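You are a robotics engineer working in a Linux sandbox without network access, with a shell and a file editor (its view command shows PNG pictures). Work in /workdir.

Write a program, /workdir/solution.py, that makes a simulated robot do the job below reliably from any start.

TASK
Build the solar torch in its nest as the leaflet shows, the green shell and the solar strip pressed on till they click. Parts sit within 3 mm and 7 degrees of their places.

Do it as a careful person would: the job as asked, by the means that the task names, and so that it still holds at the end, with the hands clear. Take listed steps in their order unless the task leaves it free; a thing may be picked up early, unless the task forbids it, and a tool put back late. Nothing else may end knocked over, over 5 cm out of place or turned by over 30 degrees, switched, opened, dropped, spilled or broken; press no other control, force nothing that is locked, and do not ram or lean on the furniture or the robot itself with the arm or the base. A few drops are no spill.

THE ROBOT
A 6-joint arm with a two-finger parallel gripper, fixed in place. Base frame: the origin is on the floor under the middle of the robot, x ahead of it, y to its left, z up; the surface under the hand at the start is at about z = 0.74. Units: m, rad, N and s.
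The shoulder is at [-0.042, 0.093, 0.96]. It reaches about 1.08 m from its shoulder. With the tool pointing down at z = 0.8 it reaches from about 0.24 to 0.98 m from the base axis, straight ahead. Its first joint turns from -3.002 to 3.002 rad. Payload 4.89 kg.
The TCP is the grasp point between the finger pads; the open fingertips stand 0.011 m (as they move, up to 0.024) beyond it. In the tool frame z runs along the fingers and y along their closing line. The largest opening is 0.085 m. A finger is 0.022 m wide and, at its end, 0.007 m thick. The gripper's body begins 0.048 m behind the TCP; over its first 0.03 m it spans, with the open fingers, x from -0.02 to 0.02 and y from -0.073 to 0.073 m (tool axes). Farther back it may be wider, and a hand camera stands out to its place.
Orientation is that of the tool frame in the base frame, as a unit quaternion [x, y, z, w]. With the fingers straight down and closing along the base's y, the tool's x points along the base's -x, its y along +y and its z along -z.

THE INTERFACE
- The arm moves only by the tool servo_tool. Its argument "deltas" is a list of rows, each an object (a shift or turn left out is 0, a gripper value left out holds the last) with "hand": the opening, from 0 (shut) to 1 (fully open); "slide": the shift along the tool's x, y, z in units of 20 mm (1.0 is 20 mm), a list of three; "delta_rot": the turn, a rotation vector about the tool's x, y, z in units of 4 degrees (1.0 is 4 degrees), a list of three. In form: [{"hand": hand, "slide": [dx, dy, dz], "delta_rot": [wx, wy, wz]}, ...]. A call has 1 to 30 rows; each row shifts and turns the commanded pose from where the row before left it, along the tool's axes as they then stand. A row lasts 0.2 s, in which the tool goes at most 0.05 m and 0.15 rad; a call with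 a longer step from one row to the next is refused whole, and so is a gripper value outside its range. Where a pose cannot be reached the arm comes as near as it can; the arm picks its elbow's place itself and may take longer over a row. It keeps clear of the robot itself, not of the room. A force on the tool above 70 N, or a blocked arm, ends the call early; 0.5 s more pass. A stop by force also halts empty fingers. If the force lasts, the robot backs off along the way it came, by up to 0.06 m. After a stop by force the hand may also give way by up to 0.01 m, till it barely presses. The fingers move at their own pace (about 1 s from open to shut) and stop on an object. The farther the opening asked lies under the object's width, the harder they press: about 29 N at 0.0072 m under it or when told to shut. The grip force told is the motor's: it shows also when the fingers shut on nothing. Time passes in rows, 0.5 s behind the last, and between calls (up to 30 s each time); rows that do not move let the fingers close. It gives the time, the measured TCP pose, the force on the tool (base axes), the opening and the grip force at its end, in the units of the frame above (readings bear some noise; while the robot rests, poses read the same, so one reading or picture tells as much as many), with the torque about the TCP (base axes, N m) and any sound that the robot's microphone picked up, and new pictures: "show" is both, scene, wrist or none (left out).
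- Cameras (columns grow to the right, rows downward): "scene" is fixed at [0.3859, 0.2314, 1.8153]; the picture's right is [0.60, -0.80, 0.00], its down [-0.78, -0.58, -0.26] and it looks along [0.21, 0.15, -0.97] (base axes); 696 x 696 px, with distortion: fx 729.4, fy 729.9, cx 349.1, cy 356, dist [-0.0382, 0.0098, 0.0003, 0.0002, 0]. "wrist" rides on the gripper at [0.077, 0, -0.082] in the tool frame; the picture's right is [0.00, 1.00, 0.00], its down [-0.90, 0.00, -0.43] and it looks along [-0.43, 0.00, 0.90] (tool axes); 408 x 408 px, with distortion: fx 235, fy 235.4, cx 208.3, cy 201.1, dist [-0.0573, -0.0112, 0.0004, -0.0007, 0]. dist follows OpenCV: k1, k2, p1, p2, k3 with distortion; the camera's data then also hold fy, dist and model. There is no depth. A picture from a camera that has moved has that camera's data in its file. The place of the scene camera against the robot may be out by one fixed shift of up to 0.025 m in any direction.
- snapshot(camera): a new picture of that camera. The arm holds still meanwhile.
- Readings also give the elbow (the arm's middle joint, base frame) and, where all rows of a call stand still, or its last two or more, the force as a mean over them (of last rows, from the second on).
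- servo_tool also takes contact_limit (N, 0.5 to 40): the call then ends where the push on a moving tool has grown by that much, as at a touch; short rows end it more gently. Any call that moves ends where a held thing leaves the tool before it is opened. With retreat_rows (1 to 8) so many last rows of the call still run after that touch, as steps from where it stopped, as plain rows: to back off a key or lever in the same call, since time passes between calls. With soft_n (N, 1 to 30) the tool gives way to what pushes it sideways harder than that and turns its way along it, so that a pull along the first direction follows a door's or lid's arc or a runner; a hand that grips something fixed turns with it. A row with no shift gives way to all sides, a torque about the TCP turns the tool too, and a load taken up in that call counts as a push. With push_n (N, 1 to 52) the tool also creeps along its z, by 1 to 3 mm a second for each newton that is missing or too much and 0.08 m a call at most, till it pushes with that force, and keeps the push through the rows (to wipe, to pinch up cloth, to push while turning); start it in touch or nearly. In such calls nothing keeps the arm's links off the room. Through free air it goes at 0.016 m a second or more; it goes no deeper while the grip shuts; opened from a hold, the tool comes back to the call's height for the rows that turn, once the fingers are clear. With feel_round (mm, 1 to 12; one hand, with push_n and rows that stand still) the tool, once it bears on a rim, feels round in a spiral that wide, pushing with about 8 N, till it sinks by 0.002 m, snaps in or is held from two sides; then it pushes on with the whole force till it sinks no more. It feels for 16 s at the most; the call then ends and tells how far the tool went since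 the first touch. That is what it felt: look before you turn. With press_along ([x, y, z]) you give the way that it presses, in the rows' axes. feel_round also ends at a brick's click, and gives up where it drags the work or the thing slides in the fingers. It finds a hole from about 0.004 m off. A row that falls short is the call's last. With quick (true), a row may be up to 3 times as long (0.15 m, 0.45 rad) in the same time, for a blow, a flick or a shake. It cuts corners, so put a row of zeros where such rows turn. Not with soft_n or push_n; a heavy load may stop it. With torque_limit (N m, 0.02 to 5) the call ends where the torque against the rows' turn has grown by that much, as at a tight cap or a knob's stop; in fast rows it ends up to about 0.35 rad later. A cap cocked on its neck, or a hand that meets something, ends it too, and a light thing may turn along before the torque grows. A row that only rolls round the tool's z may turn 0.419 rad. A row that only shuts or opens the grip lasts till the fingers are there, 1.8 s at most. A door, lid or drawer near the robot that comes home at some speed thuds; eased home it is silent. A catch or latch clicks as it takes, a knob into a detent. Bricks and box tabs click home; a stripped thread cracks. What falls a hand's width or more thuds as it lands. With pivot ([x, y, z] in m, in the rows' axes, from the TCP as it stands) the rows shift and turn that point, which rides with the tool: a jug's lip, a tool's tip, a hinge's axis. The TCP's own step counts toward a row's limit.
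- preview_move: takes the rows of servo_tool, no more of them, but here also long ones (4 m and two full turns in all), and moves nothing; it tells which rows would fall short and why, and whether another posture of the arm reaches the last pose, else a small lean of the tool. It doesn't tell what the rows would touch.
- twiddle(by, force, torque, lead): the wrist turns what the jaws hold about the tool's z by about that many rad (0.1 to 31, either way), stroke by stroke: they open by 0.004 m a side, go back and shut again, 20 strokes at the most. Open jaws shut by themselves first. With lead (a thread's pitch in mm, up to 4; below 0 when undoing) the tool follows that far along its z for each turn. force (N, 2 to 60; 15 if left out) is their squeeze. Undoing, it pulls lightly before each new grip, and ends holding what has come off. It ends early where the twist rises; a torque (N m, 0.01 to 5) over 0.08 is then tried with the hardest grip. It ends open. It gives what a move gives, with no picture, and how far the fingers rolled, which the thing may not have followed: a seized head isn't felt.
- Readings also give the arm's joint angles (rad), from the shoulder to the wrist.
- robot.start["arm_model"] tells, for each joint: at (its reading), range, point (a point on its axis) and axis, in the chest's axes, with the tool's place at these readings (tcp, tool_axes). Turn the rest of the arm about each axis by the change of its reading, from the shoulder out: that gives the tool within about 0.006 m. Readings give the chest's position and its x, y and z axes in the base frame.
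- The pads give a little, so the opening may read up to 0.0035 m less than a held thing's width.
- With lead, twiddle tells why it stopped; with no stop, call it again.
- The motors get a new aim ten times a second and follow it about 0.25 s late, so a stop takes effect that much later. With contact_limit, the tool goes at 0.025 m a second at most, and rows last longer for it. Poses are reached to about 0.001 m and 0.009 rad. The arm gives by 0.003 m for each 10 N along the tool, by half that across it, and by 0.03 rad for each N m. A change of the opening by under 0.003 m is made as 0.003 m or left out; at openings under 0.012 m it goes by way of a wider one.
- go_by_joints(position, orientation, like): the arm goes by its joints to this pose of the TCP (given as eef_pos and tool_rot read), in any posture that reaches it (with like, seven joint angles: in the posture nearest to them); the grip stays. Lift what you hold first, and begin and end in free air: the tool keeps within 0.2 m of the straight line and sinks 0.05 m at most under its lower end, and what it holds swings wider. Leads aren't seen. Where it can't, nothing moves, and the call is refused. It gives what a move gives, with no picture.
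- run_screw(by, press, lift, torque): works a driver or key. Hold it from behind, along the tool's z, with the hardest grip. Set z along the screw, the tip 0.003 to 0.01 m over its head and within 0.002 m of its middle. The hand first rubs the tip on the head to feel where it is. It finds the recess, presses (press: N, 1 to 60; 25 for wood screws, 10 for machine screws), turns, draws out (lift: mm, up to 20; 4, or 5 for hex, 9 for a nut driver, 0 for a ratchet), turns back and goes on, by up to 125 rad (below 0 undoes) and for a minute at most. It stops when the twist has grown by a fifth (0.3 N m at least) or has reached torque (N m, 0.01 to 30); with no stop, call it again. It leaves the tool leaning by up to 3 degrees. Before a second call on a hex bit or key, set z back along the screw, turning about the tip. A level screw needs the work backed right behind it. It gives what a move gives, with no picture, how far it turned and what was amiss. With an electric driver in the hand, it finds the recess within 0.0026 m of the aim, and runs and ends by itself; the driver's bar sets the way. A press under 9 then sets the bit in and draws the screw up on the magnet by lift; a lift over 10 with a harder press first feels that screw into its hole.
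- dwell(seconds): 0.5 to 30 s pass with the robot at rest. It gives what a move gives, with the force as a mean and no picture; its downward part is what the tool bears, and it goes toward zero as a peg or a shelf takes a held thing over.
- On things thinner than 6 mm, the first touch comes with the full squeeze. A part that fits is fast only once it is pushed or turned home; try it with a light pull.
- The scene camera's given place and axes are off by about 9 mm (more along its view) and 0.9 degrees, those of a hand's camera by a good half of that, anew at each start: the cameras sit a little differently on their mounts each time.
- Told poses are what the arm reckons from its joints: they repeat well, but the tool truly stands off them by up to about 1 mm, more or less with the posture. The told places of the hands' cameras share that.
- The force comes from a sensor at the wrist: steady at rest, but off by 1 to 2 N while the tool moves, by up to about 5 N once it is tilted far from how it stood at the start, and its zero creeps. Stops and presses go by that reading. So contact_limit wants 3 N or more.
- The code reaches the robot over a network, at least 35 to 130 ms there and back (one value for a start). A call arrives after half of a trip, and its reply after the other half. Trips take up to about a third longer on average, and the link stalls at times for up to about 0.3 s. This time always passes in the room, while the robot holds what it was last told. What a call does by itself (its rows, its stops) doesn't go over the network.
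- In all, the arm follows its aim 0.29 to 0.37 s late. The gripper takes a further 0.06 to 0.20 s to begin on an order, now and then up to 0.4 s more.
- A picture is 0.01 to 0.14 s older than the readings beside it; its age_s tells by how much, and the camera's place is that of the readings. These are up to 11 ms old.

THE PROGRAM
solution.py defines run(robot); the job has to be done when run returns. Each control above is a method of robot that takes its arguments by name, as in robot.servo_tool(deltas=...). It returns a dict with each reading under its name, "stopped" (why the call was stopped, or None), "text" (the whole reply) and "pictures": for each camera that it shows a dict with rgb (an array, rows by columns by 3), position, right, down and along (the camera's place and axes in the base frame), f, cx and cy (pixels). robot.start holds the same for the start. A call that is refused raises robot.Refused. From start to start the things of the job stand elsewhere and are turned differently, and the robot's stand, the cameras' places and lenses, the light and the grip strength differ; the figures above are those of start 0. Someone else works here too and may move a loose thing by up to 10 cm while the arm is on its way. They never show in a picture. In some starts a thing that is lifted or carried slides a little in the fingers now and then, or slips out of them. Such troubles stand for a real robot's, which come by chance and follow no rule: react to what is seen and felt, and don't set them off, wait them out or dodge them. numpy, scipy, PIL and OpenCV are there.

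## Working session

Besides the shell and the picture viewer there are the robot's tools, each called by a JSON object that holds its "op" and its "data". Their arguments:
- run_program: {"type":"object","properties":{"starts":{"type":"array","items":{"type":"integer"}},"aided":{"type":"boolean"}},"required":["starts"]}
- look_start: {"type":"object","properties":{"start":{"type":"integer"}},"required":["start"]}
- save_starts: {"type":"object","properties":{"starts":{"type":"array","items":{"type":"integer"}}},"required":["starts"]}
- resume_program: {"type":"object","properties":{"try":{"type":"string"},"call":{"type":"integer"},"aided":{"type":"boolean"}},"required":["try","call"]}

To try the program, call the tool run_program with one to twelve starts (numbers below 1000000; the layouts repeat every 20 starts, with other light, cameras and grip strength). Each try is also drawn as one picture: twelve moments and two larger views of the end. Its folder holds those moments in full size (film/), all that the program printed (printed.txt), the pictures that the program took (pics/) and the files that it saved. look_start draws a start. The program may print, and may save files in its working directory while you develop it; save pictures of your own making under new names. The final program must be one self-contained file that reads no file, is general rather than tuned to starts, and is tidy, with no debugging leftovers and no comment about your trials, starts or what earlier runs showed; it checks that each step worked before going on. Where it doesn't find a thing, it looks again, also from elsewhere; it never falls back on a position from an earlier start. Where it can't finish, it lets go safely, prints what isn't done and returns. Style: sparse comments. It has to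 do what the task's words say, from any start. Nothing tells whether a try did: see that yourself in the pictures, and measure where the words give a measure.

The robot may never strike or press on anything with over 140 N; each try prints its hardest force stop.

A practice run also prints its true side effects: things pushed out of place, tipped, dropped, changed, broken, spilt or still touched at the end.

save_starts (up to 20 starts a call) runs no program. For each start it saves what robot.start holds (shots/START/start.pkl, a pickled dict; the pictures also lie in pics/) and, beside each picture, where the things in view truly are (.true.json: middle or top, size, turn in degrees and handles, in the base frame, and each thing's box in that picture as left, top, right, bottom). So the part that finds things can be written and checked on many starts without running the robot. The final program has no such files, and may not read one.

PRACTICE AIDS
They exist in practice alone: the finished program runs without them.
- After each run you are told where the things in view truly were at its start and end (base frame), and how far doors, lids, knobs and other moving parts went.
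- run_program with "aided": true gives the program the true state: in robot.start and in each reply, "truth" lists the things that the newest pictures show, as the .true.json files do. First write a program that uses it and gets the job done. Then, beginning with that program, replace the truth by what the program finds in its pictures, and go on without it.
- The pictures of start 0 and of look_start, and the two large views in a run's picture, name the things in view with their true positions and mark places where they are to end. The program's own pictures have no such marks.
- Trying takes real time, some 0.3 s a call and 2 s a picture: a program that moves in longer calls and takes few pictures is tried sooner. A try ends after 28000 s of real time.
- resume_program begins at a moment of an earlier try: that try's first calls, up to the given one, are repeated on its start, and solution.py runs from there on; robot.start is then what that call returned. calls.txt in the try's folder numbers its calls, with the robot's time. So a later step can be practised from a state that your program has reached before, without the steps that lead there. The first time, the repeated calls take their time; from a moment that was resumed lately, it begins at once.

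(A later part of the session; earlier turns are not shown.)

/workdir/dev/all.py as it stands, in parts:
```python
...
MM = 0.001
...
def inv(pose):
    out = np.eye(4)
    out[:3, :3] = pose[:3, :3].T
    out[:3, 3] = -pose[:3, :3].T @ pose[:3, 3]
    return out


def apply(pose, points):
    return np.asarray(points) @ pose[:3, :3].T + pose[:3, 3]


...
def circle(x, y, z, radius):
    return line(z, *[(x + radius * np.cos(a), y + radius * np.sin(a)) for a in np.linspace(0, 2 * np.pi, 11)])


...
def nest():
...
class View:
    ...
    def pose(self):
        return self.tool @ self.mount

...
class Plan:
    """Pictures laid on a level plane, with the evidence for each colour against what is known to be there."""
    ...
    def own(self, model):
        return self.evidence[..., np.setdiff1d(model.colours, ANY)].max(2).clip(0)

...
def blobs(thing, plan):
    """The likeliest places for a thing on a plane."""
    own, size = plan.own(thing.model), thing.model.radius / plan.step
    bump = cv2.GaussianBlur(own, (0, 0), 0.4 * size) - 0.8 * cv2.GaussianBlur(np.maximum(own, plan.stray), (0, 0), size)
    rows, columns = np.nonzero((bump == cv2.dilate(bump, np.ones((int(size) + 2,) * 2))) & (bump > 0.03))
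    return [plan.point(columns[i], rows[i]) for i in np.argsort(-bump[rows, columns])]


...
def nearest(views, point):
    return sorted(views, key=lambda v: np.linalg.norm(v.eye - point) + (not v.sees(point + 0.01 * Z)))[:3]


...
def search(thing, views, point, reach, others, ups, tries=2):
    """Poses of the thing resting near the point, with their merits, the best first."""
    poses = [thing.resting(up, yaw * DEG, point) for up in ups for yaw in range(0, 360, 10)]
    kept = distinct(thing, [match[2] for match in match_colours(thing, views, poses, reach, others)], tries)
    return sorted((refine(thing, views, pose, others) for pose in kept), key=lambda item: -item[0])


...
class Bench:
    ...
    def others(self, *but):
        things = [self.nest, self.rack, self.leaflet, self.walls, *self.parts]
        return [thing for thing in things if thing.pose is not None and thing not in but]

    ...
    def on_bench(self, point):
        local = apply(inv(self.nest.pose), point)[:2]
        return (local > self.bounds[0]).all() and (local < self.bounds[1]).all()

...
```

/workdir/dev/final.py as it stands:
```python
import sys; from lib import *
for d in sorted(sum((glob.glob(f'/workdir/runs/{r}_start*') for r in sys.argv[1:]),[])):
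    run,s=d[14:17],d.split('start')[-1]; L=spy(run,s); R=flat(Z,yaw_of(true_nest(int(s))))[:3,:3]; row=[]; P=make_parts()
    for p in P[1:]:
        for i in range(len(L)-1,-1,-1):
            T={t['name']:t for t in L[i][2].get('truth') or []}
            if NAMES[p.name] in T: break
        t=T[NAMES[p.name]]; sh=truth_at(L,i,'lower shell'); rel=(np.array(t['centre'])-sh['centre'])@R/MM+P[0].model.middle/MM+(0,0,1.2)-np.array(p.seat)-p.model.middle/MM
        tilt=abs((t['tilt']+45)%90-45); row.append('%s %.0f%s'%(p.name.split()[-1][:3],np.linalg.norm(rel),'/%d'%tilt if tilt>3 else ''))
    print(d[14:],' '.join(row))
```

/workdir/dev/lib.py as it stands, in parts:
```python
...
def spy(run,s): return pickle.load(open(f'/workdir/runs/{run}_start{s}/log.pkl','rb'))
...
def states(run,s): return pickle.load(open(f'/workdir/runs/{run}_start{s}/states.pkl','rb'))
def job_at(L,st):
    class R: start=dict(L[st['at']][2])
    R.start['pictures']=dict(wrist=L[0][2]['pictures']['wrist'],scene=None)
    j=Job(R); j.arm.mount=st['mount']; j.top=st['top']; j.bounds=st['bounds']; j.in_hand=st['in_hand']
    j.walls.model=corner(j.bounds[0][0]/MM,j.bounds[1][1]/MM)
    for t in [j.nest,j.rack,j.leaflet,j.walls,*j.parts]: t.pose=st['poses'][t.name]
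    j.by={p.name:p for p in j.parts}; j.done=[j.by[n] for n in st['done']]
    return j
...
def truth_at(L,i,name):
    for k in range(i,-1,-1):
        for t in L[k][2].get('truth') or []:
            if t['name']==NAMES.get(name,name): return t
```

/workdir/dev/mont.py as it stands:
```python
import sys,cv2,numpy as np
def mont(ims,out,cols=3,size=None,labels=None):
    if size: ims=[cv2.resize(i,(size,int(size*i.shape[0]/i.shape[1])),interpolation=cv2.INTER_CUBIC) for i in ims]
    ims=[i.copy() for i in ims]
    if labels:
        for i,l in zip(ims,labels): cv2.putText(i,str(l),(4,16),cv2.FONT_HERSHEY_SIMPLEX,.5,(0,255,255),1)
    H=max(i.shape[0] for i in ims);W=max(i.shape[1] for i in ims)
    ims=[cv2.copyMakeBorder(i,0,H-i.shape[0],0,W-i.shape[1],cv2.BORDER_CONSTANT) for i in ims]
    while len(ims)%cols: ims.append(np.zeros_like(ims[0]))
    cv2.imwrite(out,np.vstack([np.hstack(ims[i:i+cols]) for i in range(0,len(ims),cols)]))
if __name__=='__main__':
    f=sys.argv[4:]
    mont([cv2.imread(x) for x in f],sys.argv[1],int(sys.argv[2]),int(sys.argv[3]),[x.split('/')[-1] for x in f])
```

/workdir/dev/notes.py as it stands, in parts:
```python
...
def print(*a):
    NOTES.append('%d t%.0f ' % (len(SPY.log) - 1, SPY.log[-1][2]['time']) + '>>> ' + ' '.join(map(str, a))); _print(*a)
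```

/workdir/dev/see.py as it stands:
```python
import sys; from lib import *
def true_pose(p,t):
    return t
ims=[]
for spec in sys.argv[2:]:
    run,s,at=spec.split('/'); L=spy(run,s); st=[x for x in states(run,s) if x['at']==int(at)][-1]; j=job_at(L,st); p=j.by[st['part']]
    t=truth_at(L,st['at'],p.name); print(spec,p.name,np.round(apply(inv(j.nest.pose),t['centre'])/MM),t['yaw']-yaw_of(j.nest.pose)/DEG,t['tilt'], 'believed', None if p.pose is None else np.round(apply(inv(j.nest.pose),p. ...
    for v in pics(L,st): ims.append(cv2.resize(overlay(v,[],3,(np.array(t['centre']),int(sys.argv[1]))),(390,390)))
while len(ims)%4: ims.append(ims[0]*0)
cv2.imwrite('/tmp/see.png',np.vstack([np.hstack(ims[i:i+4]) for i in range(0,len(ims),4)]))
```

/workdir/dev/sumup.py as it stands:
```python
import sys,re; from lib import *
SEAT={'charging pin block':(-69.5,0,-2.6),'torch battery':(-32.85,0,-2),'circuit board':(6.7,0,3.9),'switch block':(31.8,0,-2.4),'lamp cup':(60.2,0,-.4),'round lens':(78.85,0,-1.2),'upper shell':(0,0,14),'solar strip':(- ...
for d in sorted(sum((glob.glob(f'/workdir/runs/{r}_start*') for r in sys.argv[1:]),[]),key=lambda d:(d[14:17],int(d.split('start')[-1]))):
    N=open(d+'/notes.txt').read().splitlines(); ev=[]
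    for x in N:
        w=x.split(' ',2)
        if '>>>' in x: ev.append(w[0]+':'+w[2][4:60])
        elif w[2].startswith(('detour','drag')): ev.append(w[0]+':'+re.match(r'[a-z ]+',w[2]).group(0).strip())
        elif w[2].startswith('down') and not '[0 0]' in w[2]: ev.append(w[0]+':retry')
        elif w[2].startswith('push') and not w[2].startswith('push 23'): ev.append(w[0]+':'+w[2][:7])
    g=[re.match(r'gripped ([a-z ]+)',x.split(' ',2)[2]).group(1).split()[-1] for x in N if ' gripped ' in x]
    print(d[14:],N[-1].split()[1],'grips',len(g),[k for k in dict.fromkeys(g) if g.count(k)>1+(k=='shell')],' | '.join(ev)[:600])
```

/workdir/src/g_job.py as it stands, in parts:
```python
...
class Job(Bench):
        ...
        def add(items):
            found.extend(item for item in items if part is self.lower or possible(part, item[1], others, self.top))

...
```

```bash
cd /workdir/dev; export OMP_NUM_THREADS=1 OPENBLAS_NUM_THREADS=1; python3 sumup.py 030 | cut -c1-600; python3 final.py 030 | cut -c1-220; grep -n -E "strip" ../runs/030_start103/notes.txt | cut -c1-190 | sed -n 6,20p; grep -n -E "strip" ../runs/030_start110/notes.txt | cut -c1-170 | sed -n 6,30p
```

```text
030_start100 t881 grips 15 ['shell', 'block', 'lens'] 19:lower shell: INJECT lower shell left the tool | 39:detour pin block | 52:detour pin block | 149:lens: INJECT lens left the tool | 154:not there lens | 156:detour lens | 158:lens: it has been moved | 162:detour lens | 200:green shell: INJECT green shell left the tool | 248:The torch is built.
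030_start101 t910 grips 14 ['shell', 'block', 'strip'] 36:pin block: INJECT pin block left the tool | 86:not there switch | 88:not there switch | 150:green shell: INJECT green shell left the tool | 185:solar strip: INJECT solar strip left the tool | 190:not there solar strip | 192:not there solar strip | 200:solar strip: stopped in row 7: the held thing left the t | 205:not there solar strip | 207:detour solar strip | 241:The torch is built.
030_start102 t1129 grips 17 ['shell', 'block', 'battery', 'cup'] 28:detour pin block | 35:pin block: INJECT pin block left the tool | 40:not there pin block | 42:detour pin block | 55:detour pin block | 90:battery: INJECT battery left the tool | 138:not there switch | 140:not there switch | 149:not there switch | 151:not there switch | 168:detour lamp cup | 220:green shell: INJECT green shell left the tool | 225:not there green shell | 227:detour green shell | 284:The torch is built.
030_start103 t1994 grips 12 ['board', 'switch'] 66:circuit board: INJECT circuit board left the tool | 93:switch: INJECT switch left the tool | 98:not there switch | 100:not there switch | 102:not there switch | 104:not there switch | 109:drag switch | 117:drag switch | 125:drag switch | 130:detour switch | 156:not there switch | 158:not there switch | 167:not there switch | 169:not there switch | 171:not there switch | 180:not there switch | 182:not there switch | 220:not there switch | 222:not there switch | 231:not there switch | 236:drag switch | 241:not there switch | 250:not there switch
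030_start104 t851 grips 14 ['block', 'strip'] 35:pin block: INJECT pin block left the tool | 40:not there pin block | 42:not there pin block | 44:not there pin block | 46:detour pin block | 59:detour pin block | 72:detour pin block | 187:green shell: INJECT green shell left the tool | 208:solar strip: INJECT solar strip left the tool | 233:The torch is built.
030_start105 t688 grips 12 ['shell', 'block', 'lens'] 35:pin block: INJECT pin block left the tool | 40:not there pin block | 42:not there pin block | 126:lens: INJECT lens left the tool | 156:green shell: INJECT green shell left the tool | 204:The torch is built.
030_start106 t943 grips 19 ['block', 'board', 'switch', 'lens'] 36:pin block: INJECT pin block left the tool | 41:detour pin block | 54:detour pin block | 73:pin block: stopped in row 30: the held thing left the to | 78:detour pin block | 121:detour circuit board | 156:switch: INJECT switch left the tool | 161:not there switch | 200:lens: INJECT lens left the tool | 205:detour lens | 218:detour lens | 294:The torch is built.
030_start107 t698 grips 12 ['shell', 'board', 'lens'] 21:lower shell: INJECT lower shell left the tool | 26:not there lower shell | 43:not there pin block | 82:circuit board: INJECT circuit board left the tool | 138:lens: INJECT lens left the tool | 206:The torch is built.
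030_start108 t944 grips 17 ['shell', 'block', 'battery', 'board', 'strip'] 21:lower shell: INJECT lower shell left the tool | 48:pin block: INJECT pin block left the tool | 56:drag pin block | 61:detour pin block | 74:detour pin block | 88:detour pin block | 116:detour battery | 147:circuit board: it has been moved | 151:not there circuit board | 153:detour circuit board | 259:solar strip: INJECT solar strip left the tool | 284:The torch is built.
030_start109 t819 grips 14 ['shell', 'block', 'switch'] 35:pin block: INJECT pin block left the tool | 40:not there pin block | 42:not there pin block | 44:not there pin block | 46:not there pin block | 48:detour pin block | 61:detour pin block | 125:switch: INJECT switch left the tool | 184:green shell: INJECT green shell left the tool | 232:The torch is built.
030_start110 t1211 grips 15 ['block', 'lens', 'strip'] 34:pin block: INJECT pin block left the tool | 93:felt switch -0.62 [-3.38 -0.69 0.651] stopped in row 7:  | 123:lens: INJECT lens left the tool | 128:not there lens | 183:solar strip: INJECT solar strip left the tool | 188:not there solar strip | 195:solar strip: the fingers did not close on it | 204:solar strip: the fingers did not close on it | 208:detour solar strip | 227:solar strip: stopped in row 11: the held thing left the  | 232:not there solar strip | 234:not there solar strip | 236:not there solar strip | 238:not there solar str
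030_start111 t844 grips 16 ['block', 'switch', 'cup', 'lens'] 28:detour pin block | 35:pin block: INJECT pin block left the tool | 40:detour pin block | 105:switch: INJECT switch left the tool | 173:lens: INJECT lens left the tool | 181:drag lens | 186:detour lens | 260:The torch is built.
030_start100 blo 2 bat 1 boa 2 swi 1 cup 1 len 2 she 1 str 3
030_start101 blo 1 bat 1 boa 1 swi 2 cup 1 len 1 she 1 str 2
030_start102 blo 2 bat 1 boa 0 swi 1 cup 0 len 1 she 0 str 2
030_start103 blo 1 bat 0 boa 1 swi 1 cup 1 len 2 she 1 str 124
030_start104 blo 1 bat 1 boa 1 swi 2 cup 1 len 1 she 0 str 2
030_start105 blo 1 bat 0 boa 1 swi 1 cup 1 len 1 she 1 str 2
030_start106 blo 1 bat 0 boa 1 swi 1 cup 1 len 1 she 1 str 2
030_start107 blo 1 bat 1 boa 1 swi 1 cup 0 len 2 she 1 str 2
030_start108 blo 1 bat 1 boa 1 swi 2 cup 1 len 1 she 1 str 2
030_start109 blo 1 bat 1 boa 1 swi 1 cup 1 len 2 she 1 str 2
030_start110 blo 1 bat 1 boa 1 swi 1 cup 2 len 2 she 0 str 2
030_start111 blo 1 bat 1 boa 1 swi 1 cup 2 len 2 she 1 str 2
235:303 t1724 >>> solar strip: INJECT solar strip left the tool
237:308 t1736 locate solar strip [[0.162 0.072] [0.142 0.045]]
238:308 t1736 >>> not there solar strip
240:310 t1773 locate solar strip [[0.82 0.479] [0.82 0.479] [0.82 0.479] [0.82 0.478]]
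241:310 t1773 truth solar strip err [0.671 -0.04 0.05] yaw 0 tilt 2/0
242:310 t1773 off seat solar strip [110.89 -28.44 -46.28] [-5.01 -0.33 41.74]
243:310 t1773 >>> solar strip: there is no way to take it
245:313 t1812 locate solar strip [[0.87 0.566]]
246:313 t1812 truth solar strip err [0.485 0.311 0.083] yaw 0 tilt 2/0
247:313 t1812 off seat solar strip [110.19 -27.91 -46.83] [-5.15 0.287 41.79]
248:313 t1812 >>> solar strip: there is no way to take it
250:316 t1824 locate solar strip [[0.85 0.567]]
251:316 t1824 truth solar strip err [0.484 0.129 0.03] yaw 0 tilt 2/0
252:316 t1824 off seat solar strip [110.23 -28.12 -46.77] [-5.09 0.083 41.82]
253:316 t1824 >>> solar strip: there is no way to take it
153:183 t615 >>> solar strip: INJECT solar strip left the tool
155:188 t626 locate solar strip [[0.3 0.136] [0.238 0.148] [0.115 0.156] [0.105 0.15]]
156:188 t626 >>> not there solar strip
158:190 t663 locate solar strip [[0.588 0.277] [0.588 0.093] [0.757 0.68] [0.757 0.679] [0.756 0.681] [0.748 0.676]]
159:190 t663 truth solar strip err [0.136 0.656 -0.92] yaw 0 tilt 14/17
160:190 t663 off seat solar strip [67.26 -51.82 -45.60] [10.48 -2.86 22.80]
161:192 t697 hover solar strip 0.709 0.704 [0.486 -0.31 0.014]
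162:195 t703 >>> solar strip: the fingers did not close on it
164:199 t713 locate solar strip [[0.575 0.305] [0.197 0.342] [0.83 0.321] [0.83 0.321] [0.83 0.321] [0.83 0.322]]
165:199 t713 truth solar strip err [-0.39 0.216 -0.62] yaw -0 tilt 14/16
166:199 t713 off seat solar strip [67.95 -54.32 -46.26] [10.98 -2.31 21.51]
167:201 t749 hover solar strip 0.787 0.757 [0.302 -0.1 -0.01]
168:204 t755 >>> solar strip: the fingers did not close on it
169:208 t765 locate solar strip [[0.536 0.375] [0.221 0.454] [0.81 0.393] [0.81 0.394] [0.81 0.394] [0.81 0.394]]
170:208 t765 truth solar strip err [-0.80 -0.14 -0.63] yaw -0 tilt 13/15
171:208 t765 off seat solar strip [69.10 -57.66 -47.09] [9.85 -2.28 20.07]
172:208 t765 detour solar strip [0.53 -0.04 -0.85] 0.025 [0.008 -0.00 1.00]
173:210 t801 hover solar strip 0.788 0.73 [-0.02 0.228 -0.04]
174:212 t805 gripped solar strip 25.30 [-0.29 -0.00 -0.12] 34.00
175:214 t810 in hand solar strip 0.606 0.606
177:214 t810 truth solar strip err [-0.66 0.088 -0.79] yaw 1 tilt 0/2
178:216 t813 down solar strip [0 0] -0.88 -2.50 [-0.24 -0.22 0.86] False
179:221 t827 locate solar strip [[0.82 0.528]]
180:221 t827 truth solar strip err [-0.63 -0.07 -1.41] yaw -0 tilt 0/0
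181:221 t827 off seat solar strip [355.55 -41.72 -36.83] [-3.16 -0.19 -0.98]
```

```bash
cd /workdir/dev; for s in 101 102 103; do echo == $s; grep -E "switch" ../runs/030_start$s/notes.txt | grep -v "off seat" | cut -c1-200 | head -64; done
```

```text
== 101
12 t52 find switch [[0.139 -0.00] [0.212 0.052] [0.196 0.09] [0.304 0.078]] err [-151.89 603.67 -4.96] yaw -23 tilt 90/0
86 t286 locate switch [[0.244 0.193] [0.182 0.182] [0.188 0.168] [0.304 0.192] [0.252 0.191] [0.248 0.19]]
86 t286 >>> not there switch
86 t286 find switch [[0.139 0.137] [0.172 0.125] [0.128 0.109] [0.252 0.115] [0.16 0.111]] err [-187.49 595.44 -0.34] yaw -23 tilt 180/0
88 t322 locate switch [[0.215 0.19] [0.18 0.216] [0.295 0.388]]
88 t322 >>> not there switch
95 t378 find switch [[0.282 0.103] [0.308 0.11] [0.585 0.269] [0.215 0.077] [0.183 0.025] [0.118 0.029]] err [-0.22 0.346 -0.32] yaw 0 tilt 0/0
97 t399 locate switch [[0.752 0.49] [0.538 0.448] [0.293 0.382]]
97 t399 truth switch err [-0.17 0.435 0.104] yaw -0 tilt 0/0
99 t406 hover switch 0.721 0.799 [-0.03 -0.12 -0.00]
101 t410 gripped switch 11.50 [-0.21 -0.00 0.167] 26.00
103 t416 in hand switch 0.49 0.49
103 t416 truth switch err [0.063 -0.37 0.90] yaw 180 tilt 3/3
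105 t419 down switch [0 0] 1.24 1.25 [-0.31 0.513 -1.27] False
110 t432 locate switch [[0.672 0.321] [0.667 0.32] [0.644 0.316]]
110 t432 truth switch err [-0.19 -0.49 -0.02] yaw 180 tilt 5/3
142 t519 check switch 0.796
== 102
11 t52 find switch [[0.37 0.19] [0.226 -0.09] [0.191 -0.15] [0.554 -0.04]] err [0.434 -0.70 0.082] yaw 175 tilt 0/0
125 t475 locate switch [[0.484 0.467] [0.372 0.438] [0.193 0.424]]
125 t475 truth switch err [0.561 0.183 0.148] yaw 179 tilt 0/0
127 t482 hover switch 0.465 0.546 [-0.26 -0.11 -0.00]
129 t487 gripped switch 11.60 [0.13 -0.00 -0.49] 26.00
131 t493 in hand switch 0.511 0.511
131 t493 truth switch err [0.766 0.089 0.465] yaw -180 tilt 3/3
133 t496 down switch [0 0] 0.95 0.419 [-0.07 -0.01 -0.95] False
138 t508 locate switch [[0.475 0.257] [0.465 0.26] [0.464 0.265] [0.461 0.261] [0.465 0.26] [0.542 0.279] [0.531 0.283] [0.531 0.283] [0.531 0.282] [0.552 0.283] [0.543 0.279] [0.531 0.281] [0.526 0.2
138 t508 >>> not there switch
138 t508 find switch [[0.11 0.025] [0.18 0.025] [0.036 -0.06]] err [104.51 146.84 -30.63] yaw 123 tilt 90/3
140 t546 locate switch []
140 t546 >>> not there switch
147 t602 find switch [[0.155 0.02] [0.048 -0.01] [0.194 -0.07] [0.256 -0.04] [0.399 -0.08] [0.23 -0.07]] err [66.15 353.20 -31.55] yaw 90 tilt 90/3
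149 t625 locate switch []
149 t625 >>> not there switch
151 t663 locate switch [[0.476 0.275] [0.487 0.277] [0.396 0.274] [0.461 0.279] [0.487 0.277] [0.558 0.284] [0.557 0.284] [0.556 0.291] [0.553 0.302] [0.558 0.292] [0.557 0.291] [0.546 0.292] [0.544 0
151 t663 >>> not there switch
153 t701 locate switch [[0.529 0.222] [0.561 0.217] [0.511 0.213]]
153 t701 truth switch err [0.421 -0.58 1.26] yaw 180 tilt 2/3
211 t871 check switch 0.593
== 103
12 t52 find switch [[0.493 0.248] [0.266 0.007]] err [0.99 -0.60 -0.07] yaw -178 tilt 0/0
86 t308 locate switch [[0.621 0.487] [0.429 0.45] [0.361 0.379]]
86 t308 truth switch err [0.041 0.216 -0.10] yaw 179 tilt 0/0
88 t317 hover switch 0.58 0.611 [0.085 -0.05 -0.]
90 t321 gripped switch 11.80 [0.193 -0.00 -0.74] 26.00
93 t328 >>> switch: INJECT switch left the tool
98 t339 locate switch [[0.332 0.00] [0.332 0.00] [0.353 0.00] [0.342 0.00] [0.395 0.00] [0.406 0.00] [0.367 0.00] [0.39 0.001] [0.415 0.001] [0.415 0.001] [0.338 0.001]]
98 t339 >>> not there switch
100 t375 locate switch [[0.221 0.00] [0.241 0.00] [0.205 0.00] [0.357 0.107] [0.323 0.22] [0.335 0.184]]
100 t375 >>> not there switch
102 t412 locate switch [[0.295 0.166] [0.288 0.168] [0.268 0.247] [0.273 0.17]]
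102 t412 >>> not there switch
104 t449 locate switch [[0.259 0.00] [0.218 0.00] [0.169 0.00]]
104 t449 >>> not there switch
104 t449 find switch [[0.32 -0.01] [0.541 0.045] [0.00 -0.]] err [-0.15 -0.25 -0.79] yaw 180 tilt 90/90
106 t465 locate switch [[0.576 0.465] [0.486 0.476] [0.346 0.076]]
106 t465 truth switch err [0.774 -0.25 0.395] yaw -124 tilt 90/90
109 t502 drag switch [50.00 0.00 0.00] 0 [-0.09 -0.03 -2.10]
114 t516 locate switch [[0.524 0.518] [0.47 0.526] [0.321 0.223]]
114 t516 truth switch err [-0.40 -0.57 0.057] yaw -22 tilt 90/90
117 t554 drag switch [0. 50.00 0.00] 0 [-0.20 -0.08 -1.76]
122 t568 locate switch [[0.582 0.494] [0.508 0.503] [0.297 0.226]]
122 t568 truth switch err [0.4 -0.71 0.22] yaw -56 tilt 90/90
125 t605 drag switch [0. 50.00 0.00] 0 [0.033 -0.36 -2.02]
130 t620 locate switch [[0.547 0.479] [0.434 0.489] [0.326 0.222]]
130 t620 truth switch err [-0.13 -0.59 0.332] yaw -78 tilt 90/90
130 t620 detour switch [0.683 -0.18 -0.70] 0.016 [0.00 0.00 -1.00]
132 t657 hover switch 0.383 0.403 [-0. -0.45 0.001]
134 t662 gripped switch 14.10 [1.91 0.00 -1.23] 29.62
136 t668 in hand switch 0.138 0.147
136 t668 truth switch err [4.30 2.04 5.52] yaw 90 tilt 180/165
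138 t671 down switch [0 0] 7.48 -2.50 [-5.03 2.24 -5.08] True
143 t684 locate switch [[0.512 0.282] [0.445 0.291] [0.349 0.215]]
143 t684 truth switch err [0.325 -0.07 0.262] yaw -179 tilt 0/180
145 t691 hover switch 0.472 0.572 [0.288 -0.26 -0.]
147 t696 gripped switch 11.80 [-0.62 -0.00 0.526] 26.00
149 t700 in hand switch 0.415 0.415
149 t700 truth switch err [-0.13 -0.31 0.88] yaw -0 tilt 1/180
151 t703 down switch [0 0] 1.46 1.44 [-0.03 0.015 -1.46] False
156 t715 locate switch [[0.494 0.122] [0.527 0.12] [0.532 0.12] [0.53 0.121] [0.527 0.12] [0.568 0.131] [0.563 0.132] [0.603 0.125] [0.566 0.131] [0.601 0.125] [0.455 0.167] [0.44 0.165] [0.438 0.166]
156 t715 >>> not there switch
156 t715 find switch [[0.203 -0.03]] err [78.32 -108.31 -30.80] yaw 26 tilt 90/180
158 t752 locate switch []
158 t752 >>> not there switch
165 t808 find switch [[0.234 0.037] [0.108 0.018]] err [42.18 209.89 -30.76] yaw -82 tilt 90/180
167 t822 locate switch []
167 t822 >>> not there switch
169 t860 locate switch [[0.467 0.122] [0.517 0.121] [0.513 0.122] [0.514 0.122] [0.517 0.121] [0.589 0.131] [0.561 0.132] [0.561 0.132] [0.553 0.132] [0.615 0.123] [0.617 0.122] [0.536 0.129] [0.451 0
169 t860 >>> not there switch
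171 t897 locate switch [[0.5 0.08] [0.498 0.08] [0.494 0.081] [0.541 0.079] [0.564 0.081] [0.682 0.093] [0.692 0.088] [0.689 0.088] [0.668 0.088] [0.532 0.094] [0.534 0.093] [0.534 0.093] [0.532 0.092
171 t897 >>> not there switch
171 t897 find switch []
178 t953 find switch [[0.132 0.068] [0.333 -0.01] [0.264 -0.11] [0.384 -0.05] [0.169 0.026] [0.384 -0.08] [0.243 -0.07]] err [-268.55 -631.00 -31.70] yaw -90 tilt 90/180
180 t970 locate switch [[0.197 0.071]]
180 t970 >>> not there switch
182 t1010 locate switch [[0.516 0.073] [0.489 0.074] [0.501 0.073] [0.529 0.072] [0.607 0.072] [0.672 0.082] [0.653 0.081] [0.67 0.08] [0.648 0.081] [0.475 0.099] [0.491 0.093] [0.449 0.096] [0.449 0.
182 t1010 >>> not there switch
184 t1047 locate switch [[0.475 0.213] [0.567 0.215] [0.533 0.216]]
184 t1047 truth switch err [-0.03 -0.17 0.63] yaw -0 tilt 1/180
218 t1138 check switch 0.005
220 t1146 locate switch [[0.471 0.117] [0.539 0.122] [0.541 0.124] [0.535 0.122] [0.539 0.122] [0.613 0.128] [0.612 0.128] [0.605 0.128] [0.603 0.128] [0.612 0.128] [0.605 0.128] [0.603 0.128] [0.603 
220 t1146 >>> not there switch
220 t1146 find switch [[0.307 -0.04]] err [-89.07 -102.18 -30.78] yaw 102 tilt 90/180
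222 t1184 locate switch []
```

```bash
cd /workdir/dev; export OMP_NUM_THREADS=1 OPENBLAS_NUM_THREADS=1; python3 see.py 28 030/103/86 030/103/143 030/103/106 030/103/156 030/102/125 030/102/138 030/101/97 030/101/110
```

```text
030/103/86 switch [-294.  159.   10.] 67.14346748595159 0 believed [-295.  158.   10.]
030/103/143 switch [   7. -138.   11.] 59.14346748595159 180 believed [  -0. -140.   11.]
030/103/106 switch [-5. 82.  7.] 1.1434674859515894 90 believed [-5. 83.  6.]
030/103/156 switch [32. -1. 38.] 0.14346748595158942 180 believed [32. -1. 38.]
030/102/125 switch [-339. -193.   11.] -84.89692667008788 0 believed [-339. -193.   11.]
030/102/138 switch [31. -1. 38.] 180.10307332991212 3 believed [32. -1. 37.]
030/101/97 switch [  2. -97.  11.] 110.0692207126506 0 believed [  2. -97.  10.]
030/101/110 switch [32. -1. 38.] 180.0692207126506 3 believed [32. -1. 38.]
```

View /tmp/see.png

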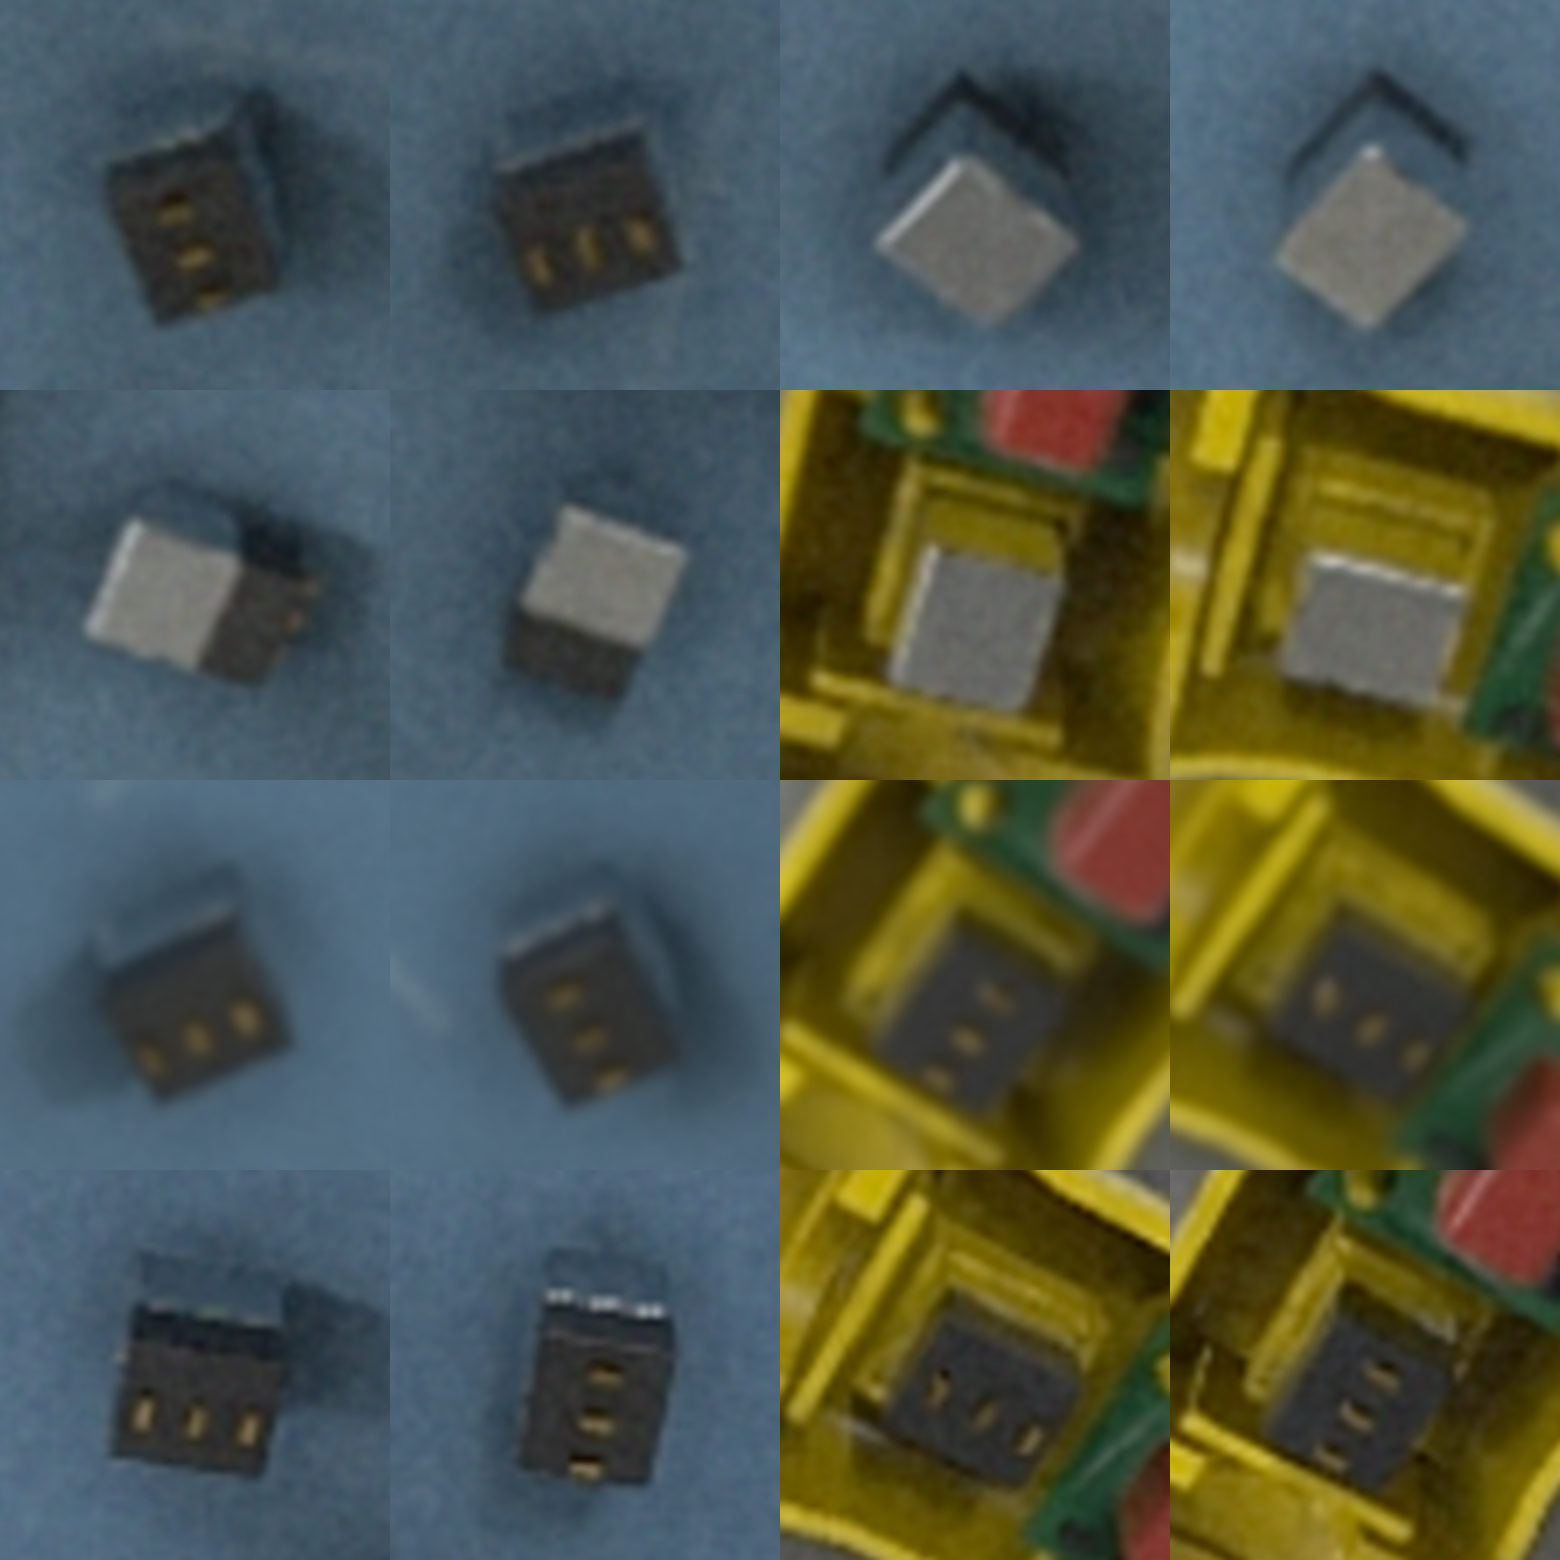

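```bash
cd /workdir/dev; python3 - <<'E'
import glob,re,collections
c=collections.Counter(); bad=[]
for f in sorted(glob.glob('/workdir/runs/0[123]*_start*/notes.txt')):
    if int(f.split('/')[-2][:3])<17: continue
    for l in open(f):
        m=re.match(r'(\d+) t\d+ find ([a-z ]+) \[.*err \[(.*?)\]',l)
        if m and int(m.group(1))<16:
            e=[float(x) for x in m.group(3).split()]; c[m.group(2)]+=1
            if max(map(abs,e))>15: bad.append((f.split('/')[-2],m.group(2),e))
print(c); print(*bad,sep='\n')
E
cat t_sv2.py; cat t_reg2.py; wc -l cases.txt; cat mkcases.py; cat t_loc.py
```

```text
Counter({'lower shell': 92, 'green shell': 92, 'battery': 92, 'pin block': 92, 'circuit board': 92, 'switch': 92})
('017_start24', 'switch', [393.15, 90.08, -4.81])
('019_start53', 'switch', [-345.62, 130.23, -4.48])
('029_start92', 'switch', [-137.95, 623.97, 0.454])
('030_start101', 'switch', [-151.89, 603.67, -4.96])
import sys,lib; from lib import *
k,n=int(sys.argv[1]),int(sys.argv[2])
for d in sorted(sum((glob.glob(f'/workdir/runs/{r}_start*') for r in sys.argv[3:]),[]))[k::n]:
    L=pickle.load(open(d+'/log.pkl','rb')); s=int(d.split('start')[-1]); S=pickle.load(open(d+'/states.pkl','rb'))[0]
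    st=pickle.load(open(f'/workdir/shots/{s%20}/start.pkl','rb'))
    class R: start=dict(L[0][2],pictures=dict(L[0][2]['pictures'],scene=st['pictures']['scene']))
    j=Job(R); shots=iter([r for _,_,r in L[1:] if (r.get('pictures') or {}).get('wrist')]); out=[]; lib.note=lambda *a: out.append(a)
    def picture(tool): j.arm.read(next(shots)); j.arm.aim=j.arm.pose; return j.arm.view()
    j.picture=picture; j.rise=lambda: None; j.look=lambda *a: [picture(None)]
    t0=time.time()
    try: j.survey()
    except Trouble as e: print(d[-11:],'TROUBLE',e); continue
    txt=[]
    for t in (j.nest,j.rack,j.leaflet):
        a=apart(t.pose,S['poses'][t.name])
        if a[0]>(.02 if t is j.leaflet else .003) or a[1]>3*DEG: txt.append('%s differs %.0f/%.0f'%(t.name,a[0]/MM,a[1]/DEG))
    worst=[0,0]
    for p in j.parts:
        if p.name in RACK_PLACES: continue
        t=truth_at(L,12,p.name)
        for i,P in enumerate((p.pose,S['poses'][p.name])):
            e=np.linalg.norm((apply(P,p.model.middle)-t['centre'])[:2])/MM if P is not None else 999
            if e>6: txt.append('%s %s %.0f'%('old' if i else 'NEW',p.name,e))
            else: worst[i]=max(worst[i],e)
    print(d[-11:],'nest',['%.2f'%a[1] for a in out if a[0]=='nest'],'rack',np.round([a[1] for a in out if a[0]=='rack'][0],2),np.round(worst,1),txt,'%.0fs'%(time.time()-t0),flush=True)
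import sys,lib; from lib import *
from t_loc import err
out=[]; lib.note=lambda *a: out.append(a)
k,n,astray=int(sys.argv[1]),int(sys.argv[2]),int(sys.argv[3])
for spec in (sys.argv[4:] or open('cases.txt').read().split())[k::n]:
    run,s,at=spec.split('/'); L=spy(run,s); st=[x for x in states(run,s) if x['at']==int(at)][-1]; j=job_at(L,st); p=j.by[st['part']]; vs=pics(L,st); j.lean=3; j.astray=bool(astray)
    t=truth_at(L,st['at'],p.name); t0=time.time(); j.take_in(p,vs); pose=j.locate(p,vs); f=out[-1][2]
    if pose is None: txt='NONE'
    else:
        e,y,ti=err(L,st,p,pose); bad=np.abs(e[:2]).max()>2.2 or abs(e[2])>3 or (abs(y)>6 and p.symmetry!=ROUND and abs(t['tilt']-90)>25) or (abs(ti)>7 and abs(ti+2*t['tilt']-180)>7); txt='%s %s %.0f %.0f'%('BAD' if bad else 'ok',e.round(1),y,ti)
    print(spec,p.name[:7],np.round(apply(inv(j.nest.pose),t['centre'])/MM),t['tilt'],txt,'m%.2f'%max([a[0]*np.interp(a[1],[.03,.15],[0,1])+.2*a[1] for a in f],default=0),'%.0fs'%(time.time()-t0),flush=True)
128 cases.txt
import sys; from lib import *
cases=[]
for run in ('017','018','019','020','025'):
  for d in sorted(glob.glob(f'/workdir/runs/{run}_start*')):
    s=int(d.split('start')[-1]); L=spy(run,s); seen=set()
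    notes=open(d+'/notes.txt').read().splitlines()
    tr=[int(x.split()[0]) for x in notes if '>>>' in x and 'not there' not in x and 'felt' not in x or ' drag ' in x]
    ok=[int(x.split()[0]) for x in notes if ' off seat ' in x]
    for st in states(run,s):
        if st['tag']!='inspect': continue
        at=st['at']; lt=max([t for t in tr if t<at],default=-1)
        if lt<0 or any(lt<o<at for o in ok): continue
        t=truth_at(L,at,st['part']); P=st['poses'][st['part']]
        p=next(q for q in make_parts() if q.name==st['part']) if False else None
        if t is None or P is None or np.linalg.norm((P[:3,3]-t['centre'])[:2])>.05: continue
        key=(st['part'],tuple(np.round(np.array(t['centre'])/.004)),round(t['tilt']/8))
        if key in seen: continue
        seen.add(key); cases.append(f'{run}/{s}/{at}')
print(len(cases)); open('cases.txt','w').write('\n'.join(cases)+'\n')
import sys,lib; from lib import *
def err(L,st,p,pose):
    t=truth_at(L,st['at'],p.name); return (apply(pose,p.model.middle)-t['centre'])@flat(Z,yaw_of(pose))[:3,:3]/MM, (yaw_of(pose)/DEG-t['yaw']+90)%180-90 if p.symmetry else (yaw_of(pose)/DEG-t['yaw']+180)%360-180, np.arccos(min(1,pose[2,0 if p.symmetry==ROUND else 2]))/DEG-t['tilt']
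if __name__=='__main__':
  out=[]; lib.note=lambda *a: out.append(a)
  for spec in sys.argv[2:]:
    run,s=spec.split('/'); L=spy(run,s); lastbad=None
    for st in states(run,s):
        if st['tag']!='inspect': continue
        j=job_at(L,st); p=j.by[st['part']]; vs=pics(L,st); j.lean=3
        if p in j.done and p is not j.lower: continue
        t=truth_at(L,st['at'],p.name); far=np.linalg.norm(p.middle-t['centre'])>.05
        if far and lastbad==p.name: continue
        if far: lastbad=p.name
        t0=time.time(); j.take_in(p,vs); pose=j.locate(p,vs); f=out[-1][2]; dt=time.time()-t0
        if pose is None: bad=not far; txt='none'
        else:
            e,y,ti=err(L,st,p,pose); bad=np.abs(e[:2]).max()>1.9 or abs(e[2])>2.6 or (abs(y)>3 and p.symmetry!=ROUND) or abs(ti)>5; txt='%s %.0f %.0f'%(e,y,ti)
        if bad or sys.argv[1]=='all' or dt>5 or (pose is not None and max(a[0] for a in f)<.56): print(spec,st['at'],p.name[:7],'BAD' if bad else 'ok','far' if far else '',txt,' '.join('%.2f/%.2f'%a for a in f),'%.0fs'%dt,flush=True)
```

```bash
cd /workdir/dev; export OMP_NUM_THREADS=1 OPENBLAS_NUM_THREADS=1; cat > t_sw.py <<'E'
import sys,lib; from lib import *
ims=[]
for spec in sys.argv[1:]:
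    run,s=spec.split('/'); L=spy(run,s); st=states(run,s)[0]; j=job_at(L,st); p=j.by['switch']
    idx=[i for i in range(1,st['at']-1) if (L[i][2].get('pictures') or {}).get('wrist')][-10:]
    vs=[mk(L[i][2],st['mount']) for i in idx]; t=np.array(truth_at(L,idx[-1],'switch')['centre']); others=j.others(p); r=p.model.radius
    plan=Plan(vs,j.nest.pose[:3,3]+.008*Z,.72,max(r/12,.003),others); B=[b for b in blobs(p,plan) if j.on_bench(b)]
    rank=[i for i,b in enumerate(B) if np.linalg.norm((b-t)[:2])<.02]; g=np.r_[t[:2],j.top]
    f=search(p,nearest(vs,g),g,.6*r+.005,others,p.ups)[0]
    print(spec,'blobs',len(B),'rank',rank,'at true %.2f q %.2f share %.2f'%(f[0],f[2],f[3]),'first',[tuple(np.round(apply(inv(j.nest.pose),b)[:2]/MM).astype(int).tolist()) for b in B[:6]],np.round(np.array(j.bounds)/MM).tolist(),flush=True)
    if len(ims)<4:
        o=cv2.cvtColor(np.uint8(plan.own(p.model)*255),cv2.COLOR_GRAY2BGR); o[plan.bare]=np.maximum(o[plan.bare],(70,30,0))
        cv2.circle(o,tuple(int(x) for x in (t-plan.centre)[:2]/plan.step+plan.half),12,(0,0,255)); ims.append(o)
cv2.imwrite('/tmp/see.png',np.hstack(ims))
E
python3 t_sw.py 017/24 019/53 029/92 030/101
```

```text
017/24 blobs 9 rank [5] at true 0.99 q 0.78 share 0.21 first [(265, -2), (312, -1), (-109, 324), (333, -1), (350, -1), (-38, -106)] [[-595.0, -390.0], [600.0, 403.0]]
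019/53 blobs 6 rank [4] at true 0.82 q 0.58 share 0.24 first [(351, -3), (312, -3), (294, -3), (270, -3), (-42, 120), (261, -111)] [[-592.0, -385.0], [592.0, 401.0]]
029/92 blobs 21 rank [6] at true 0.83 q 0.58 share 0.26 first [(-593, 395), (-209, 403), (-594, 168), (-595, 249), (-595, 325), (-594, 96)] [[-606.0, -390.0], [606.0, 418.0]]
030/101 blobs 10 rank [7] at true 0.90 q 0.77 share 0.15 first [(-259, 403), (-596, -351), (-596, -296), (-596, -211), (-596, -232), (-596, -130)] [[-609.0, -394.0], [603.0, 419.0]]
```

View /tmp/see.png

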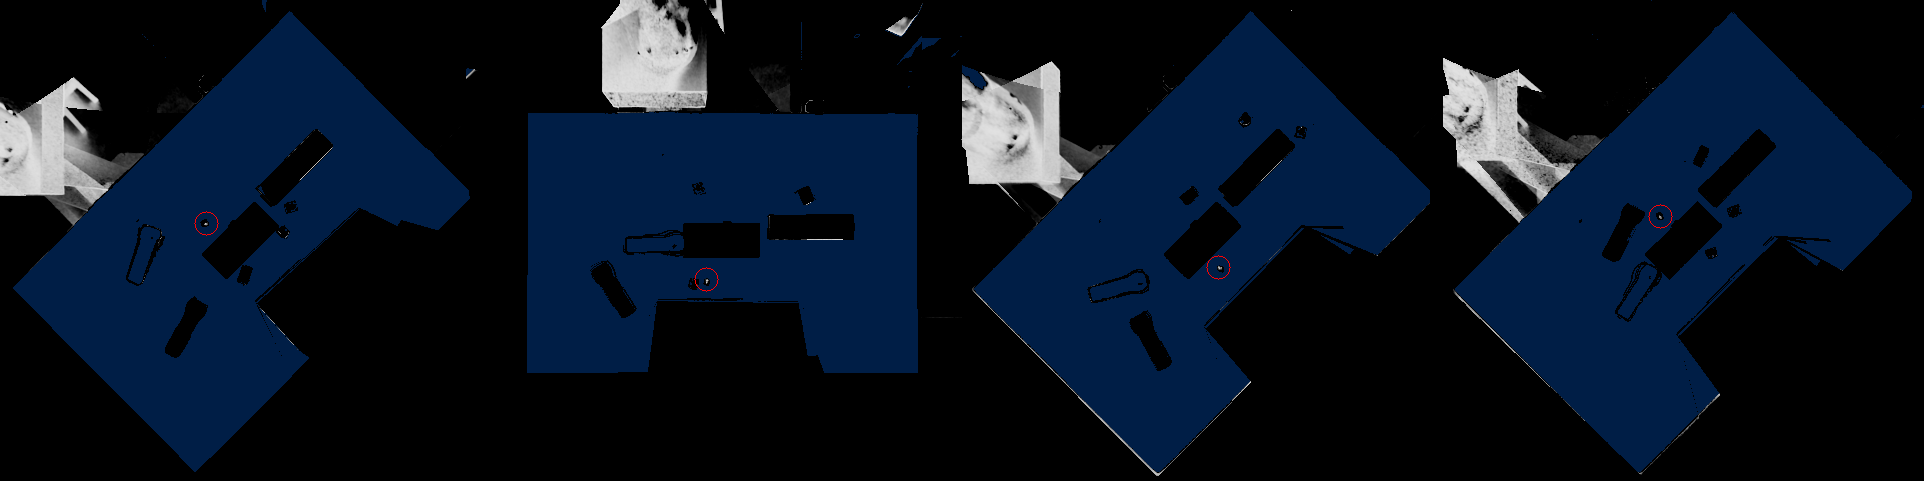

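```bash
cd /workdir/dev; export OMP_NUM_THREADS=1 OPENBLAS_NUM_THREADS=1; cp -r ../src /tmp/src_030; cat > mksw.py <<'E'
from lib import *
cases=[]
for d in sorted(glob.glob('/workdir/runs/0[123]*_start*')):
    run=d.split('/')[-1][:3]; s=int(d.split('start')[-1])
    if int(run)<17 or not glob.glob(d+'/states.pkl'): continue
    L=spy(run,s); seen=set()
    for st in states(run,s):
        if st['tag']!='inspect' or st['part']!='switch': continue
        t=truth_at(L,st['at'],'switch'); P=st['poses']['switch']
        if t is None or P is None or np.linalg.norm((P[:3,3]-t['centre'])[:2])>.04: continue
        key=(tuple(np.round(np.array(t['centre'])/.004)),round(t['tilt']/8))
        if key in seen or (t['tilt']<8 and s%3): continue
        seen.add(key); cases.append(f"{run}/{s}/{st['at']}")
print(len(cases)); open('sw.txt','w').write('\n'.join(cases)+'\n')
E
python3 mksw.py; (python3 t_reg2.py 0 2 0 $(cat sw.txt) > /tmp/sw_old0.txt &  python3 t_reg2.py 1 2 0 $(cat sw.txt) > /tmp/sw_old1.txt; wait); cat /tmp/sw_old?.txt | sort > /tmp/sw_old.txt; grep -c ok /tmp/sw_old.txt; awk '{ if ($0 !~ /\] [0-7] ok/) print }' /tmp/sw_old.txt
```

```text
76
72
017/28/100 switch [  -1. -140.    6.] 90 ok [-0.3 -0.2 -0.3] -0 -0 m0.59 2s
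019/55/115 switch [-54. 151.   7.] 90 ok [-1.2  1.   0.7] -22 -0 m0.68 2s
025/68/128 switch [64. -2. 26.] 13 NONE m0.59 35s
025/69/102 switch [-29. 173.   6.] 90 ok [-0.6 -0.7  0.6] 21 -0 m0.60 2s
025/72/206 switch [-12.  30.  16.] 90 NONE m0.44 36s
028/81/118 switch [  56. -266.    6.] 90 ok [-0.   0.3  0.9] 51 -0 m0.66 2s
028/83/157 switch [-281.  301.    6.] 90 ok [ 0.1 -0.1 -0.4] -1 -0 m0.73 2s
030/102/138 switch [31. -1. 38.] 3 NONE m0.61 50s
030/103/106 switch [-5. 82.  7.] 90 ok [ 0.8 -0.3  0.4] 56 -0 m0.67 2s
030/103/114 switch [ -5. 125.   7.] 90 ok [-0.4 -0.6  0.1] -22 -0 m0.63 2s
030/103/122 switch [-54. 126.   7.] 90 ok [ 0.4 -0.7  0.2] -56 -0 m0.68 2s
030/103/130 switch [-103.  125.    6.] 90 ok [-0.1 -0.6  0.3] -78 -0 m0.64 2s
030/103/143 switch [   7. -138.   11.] 180 ok [ 0.3 -0.1  0.3] 1 -180 m0.57 2s
030/103/156 switch [32. -1. 38.] 180 NONE m0.51 57s
```

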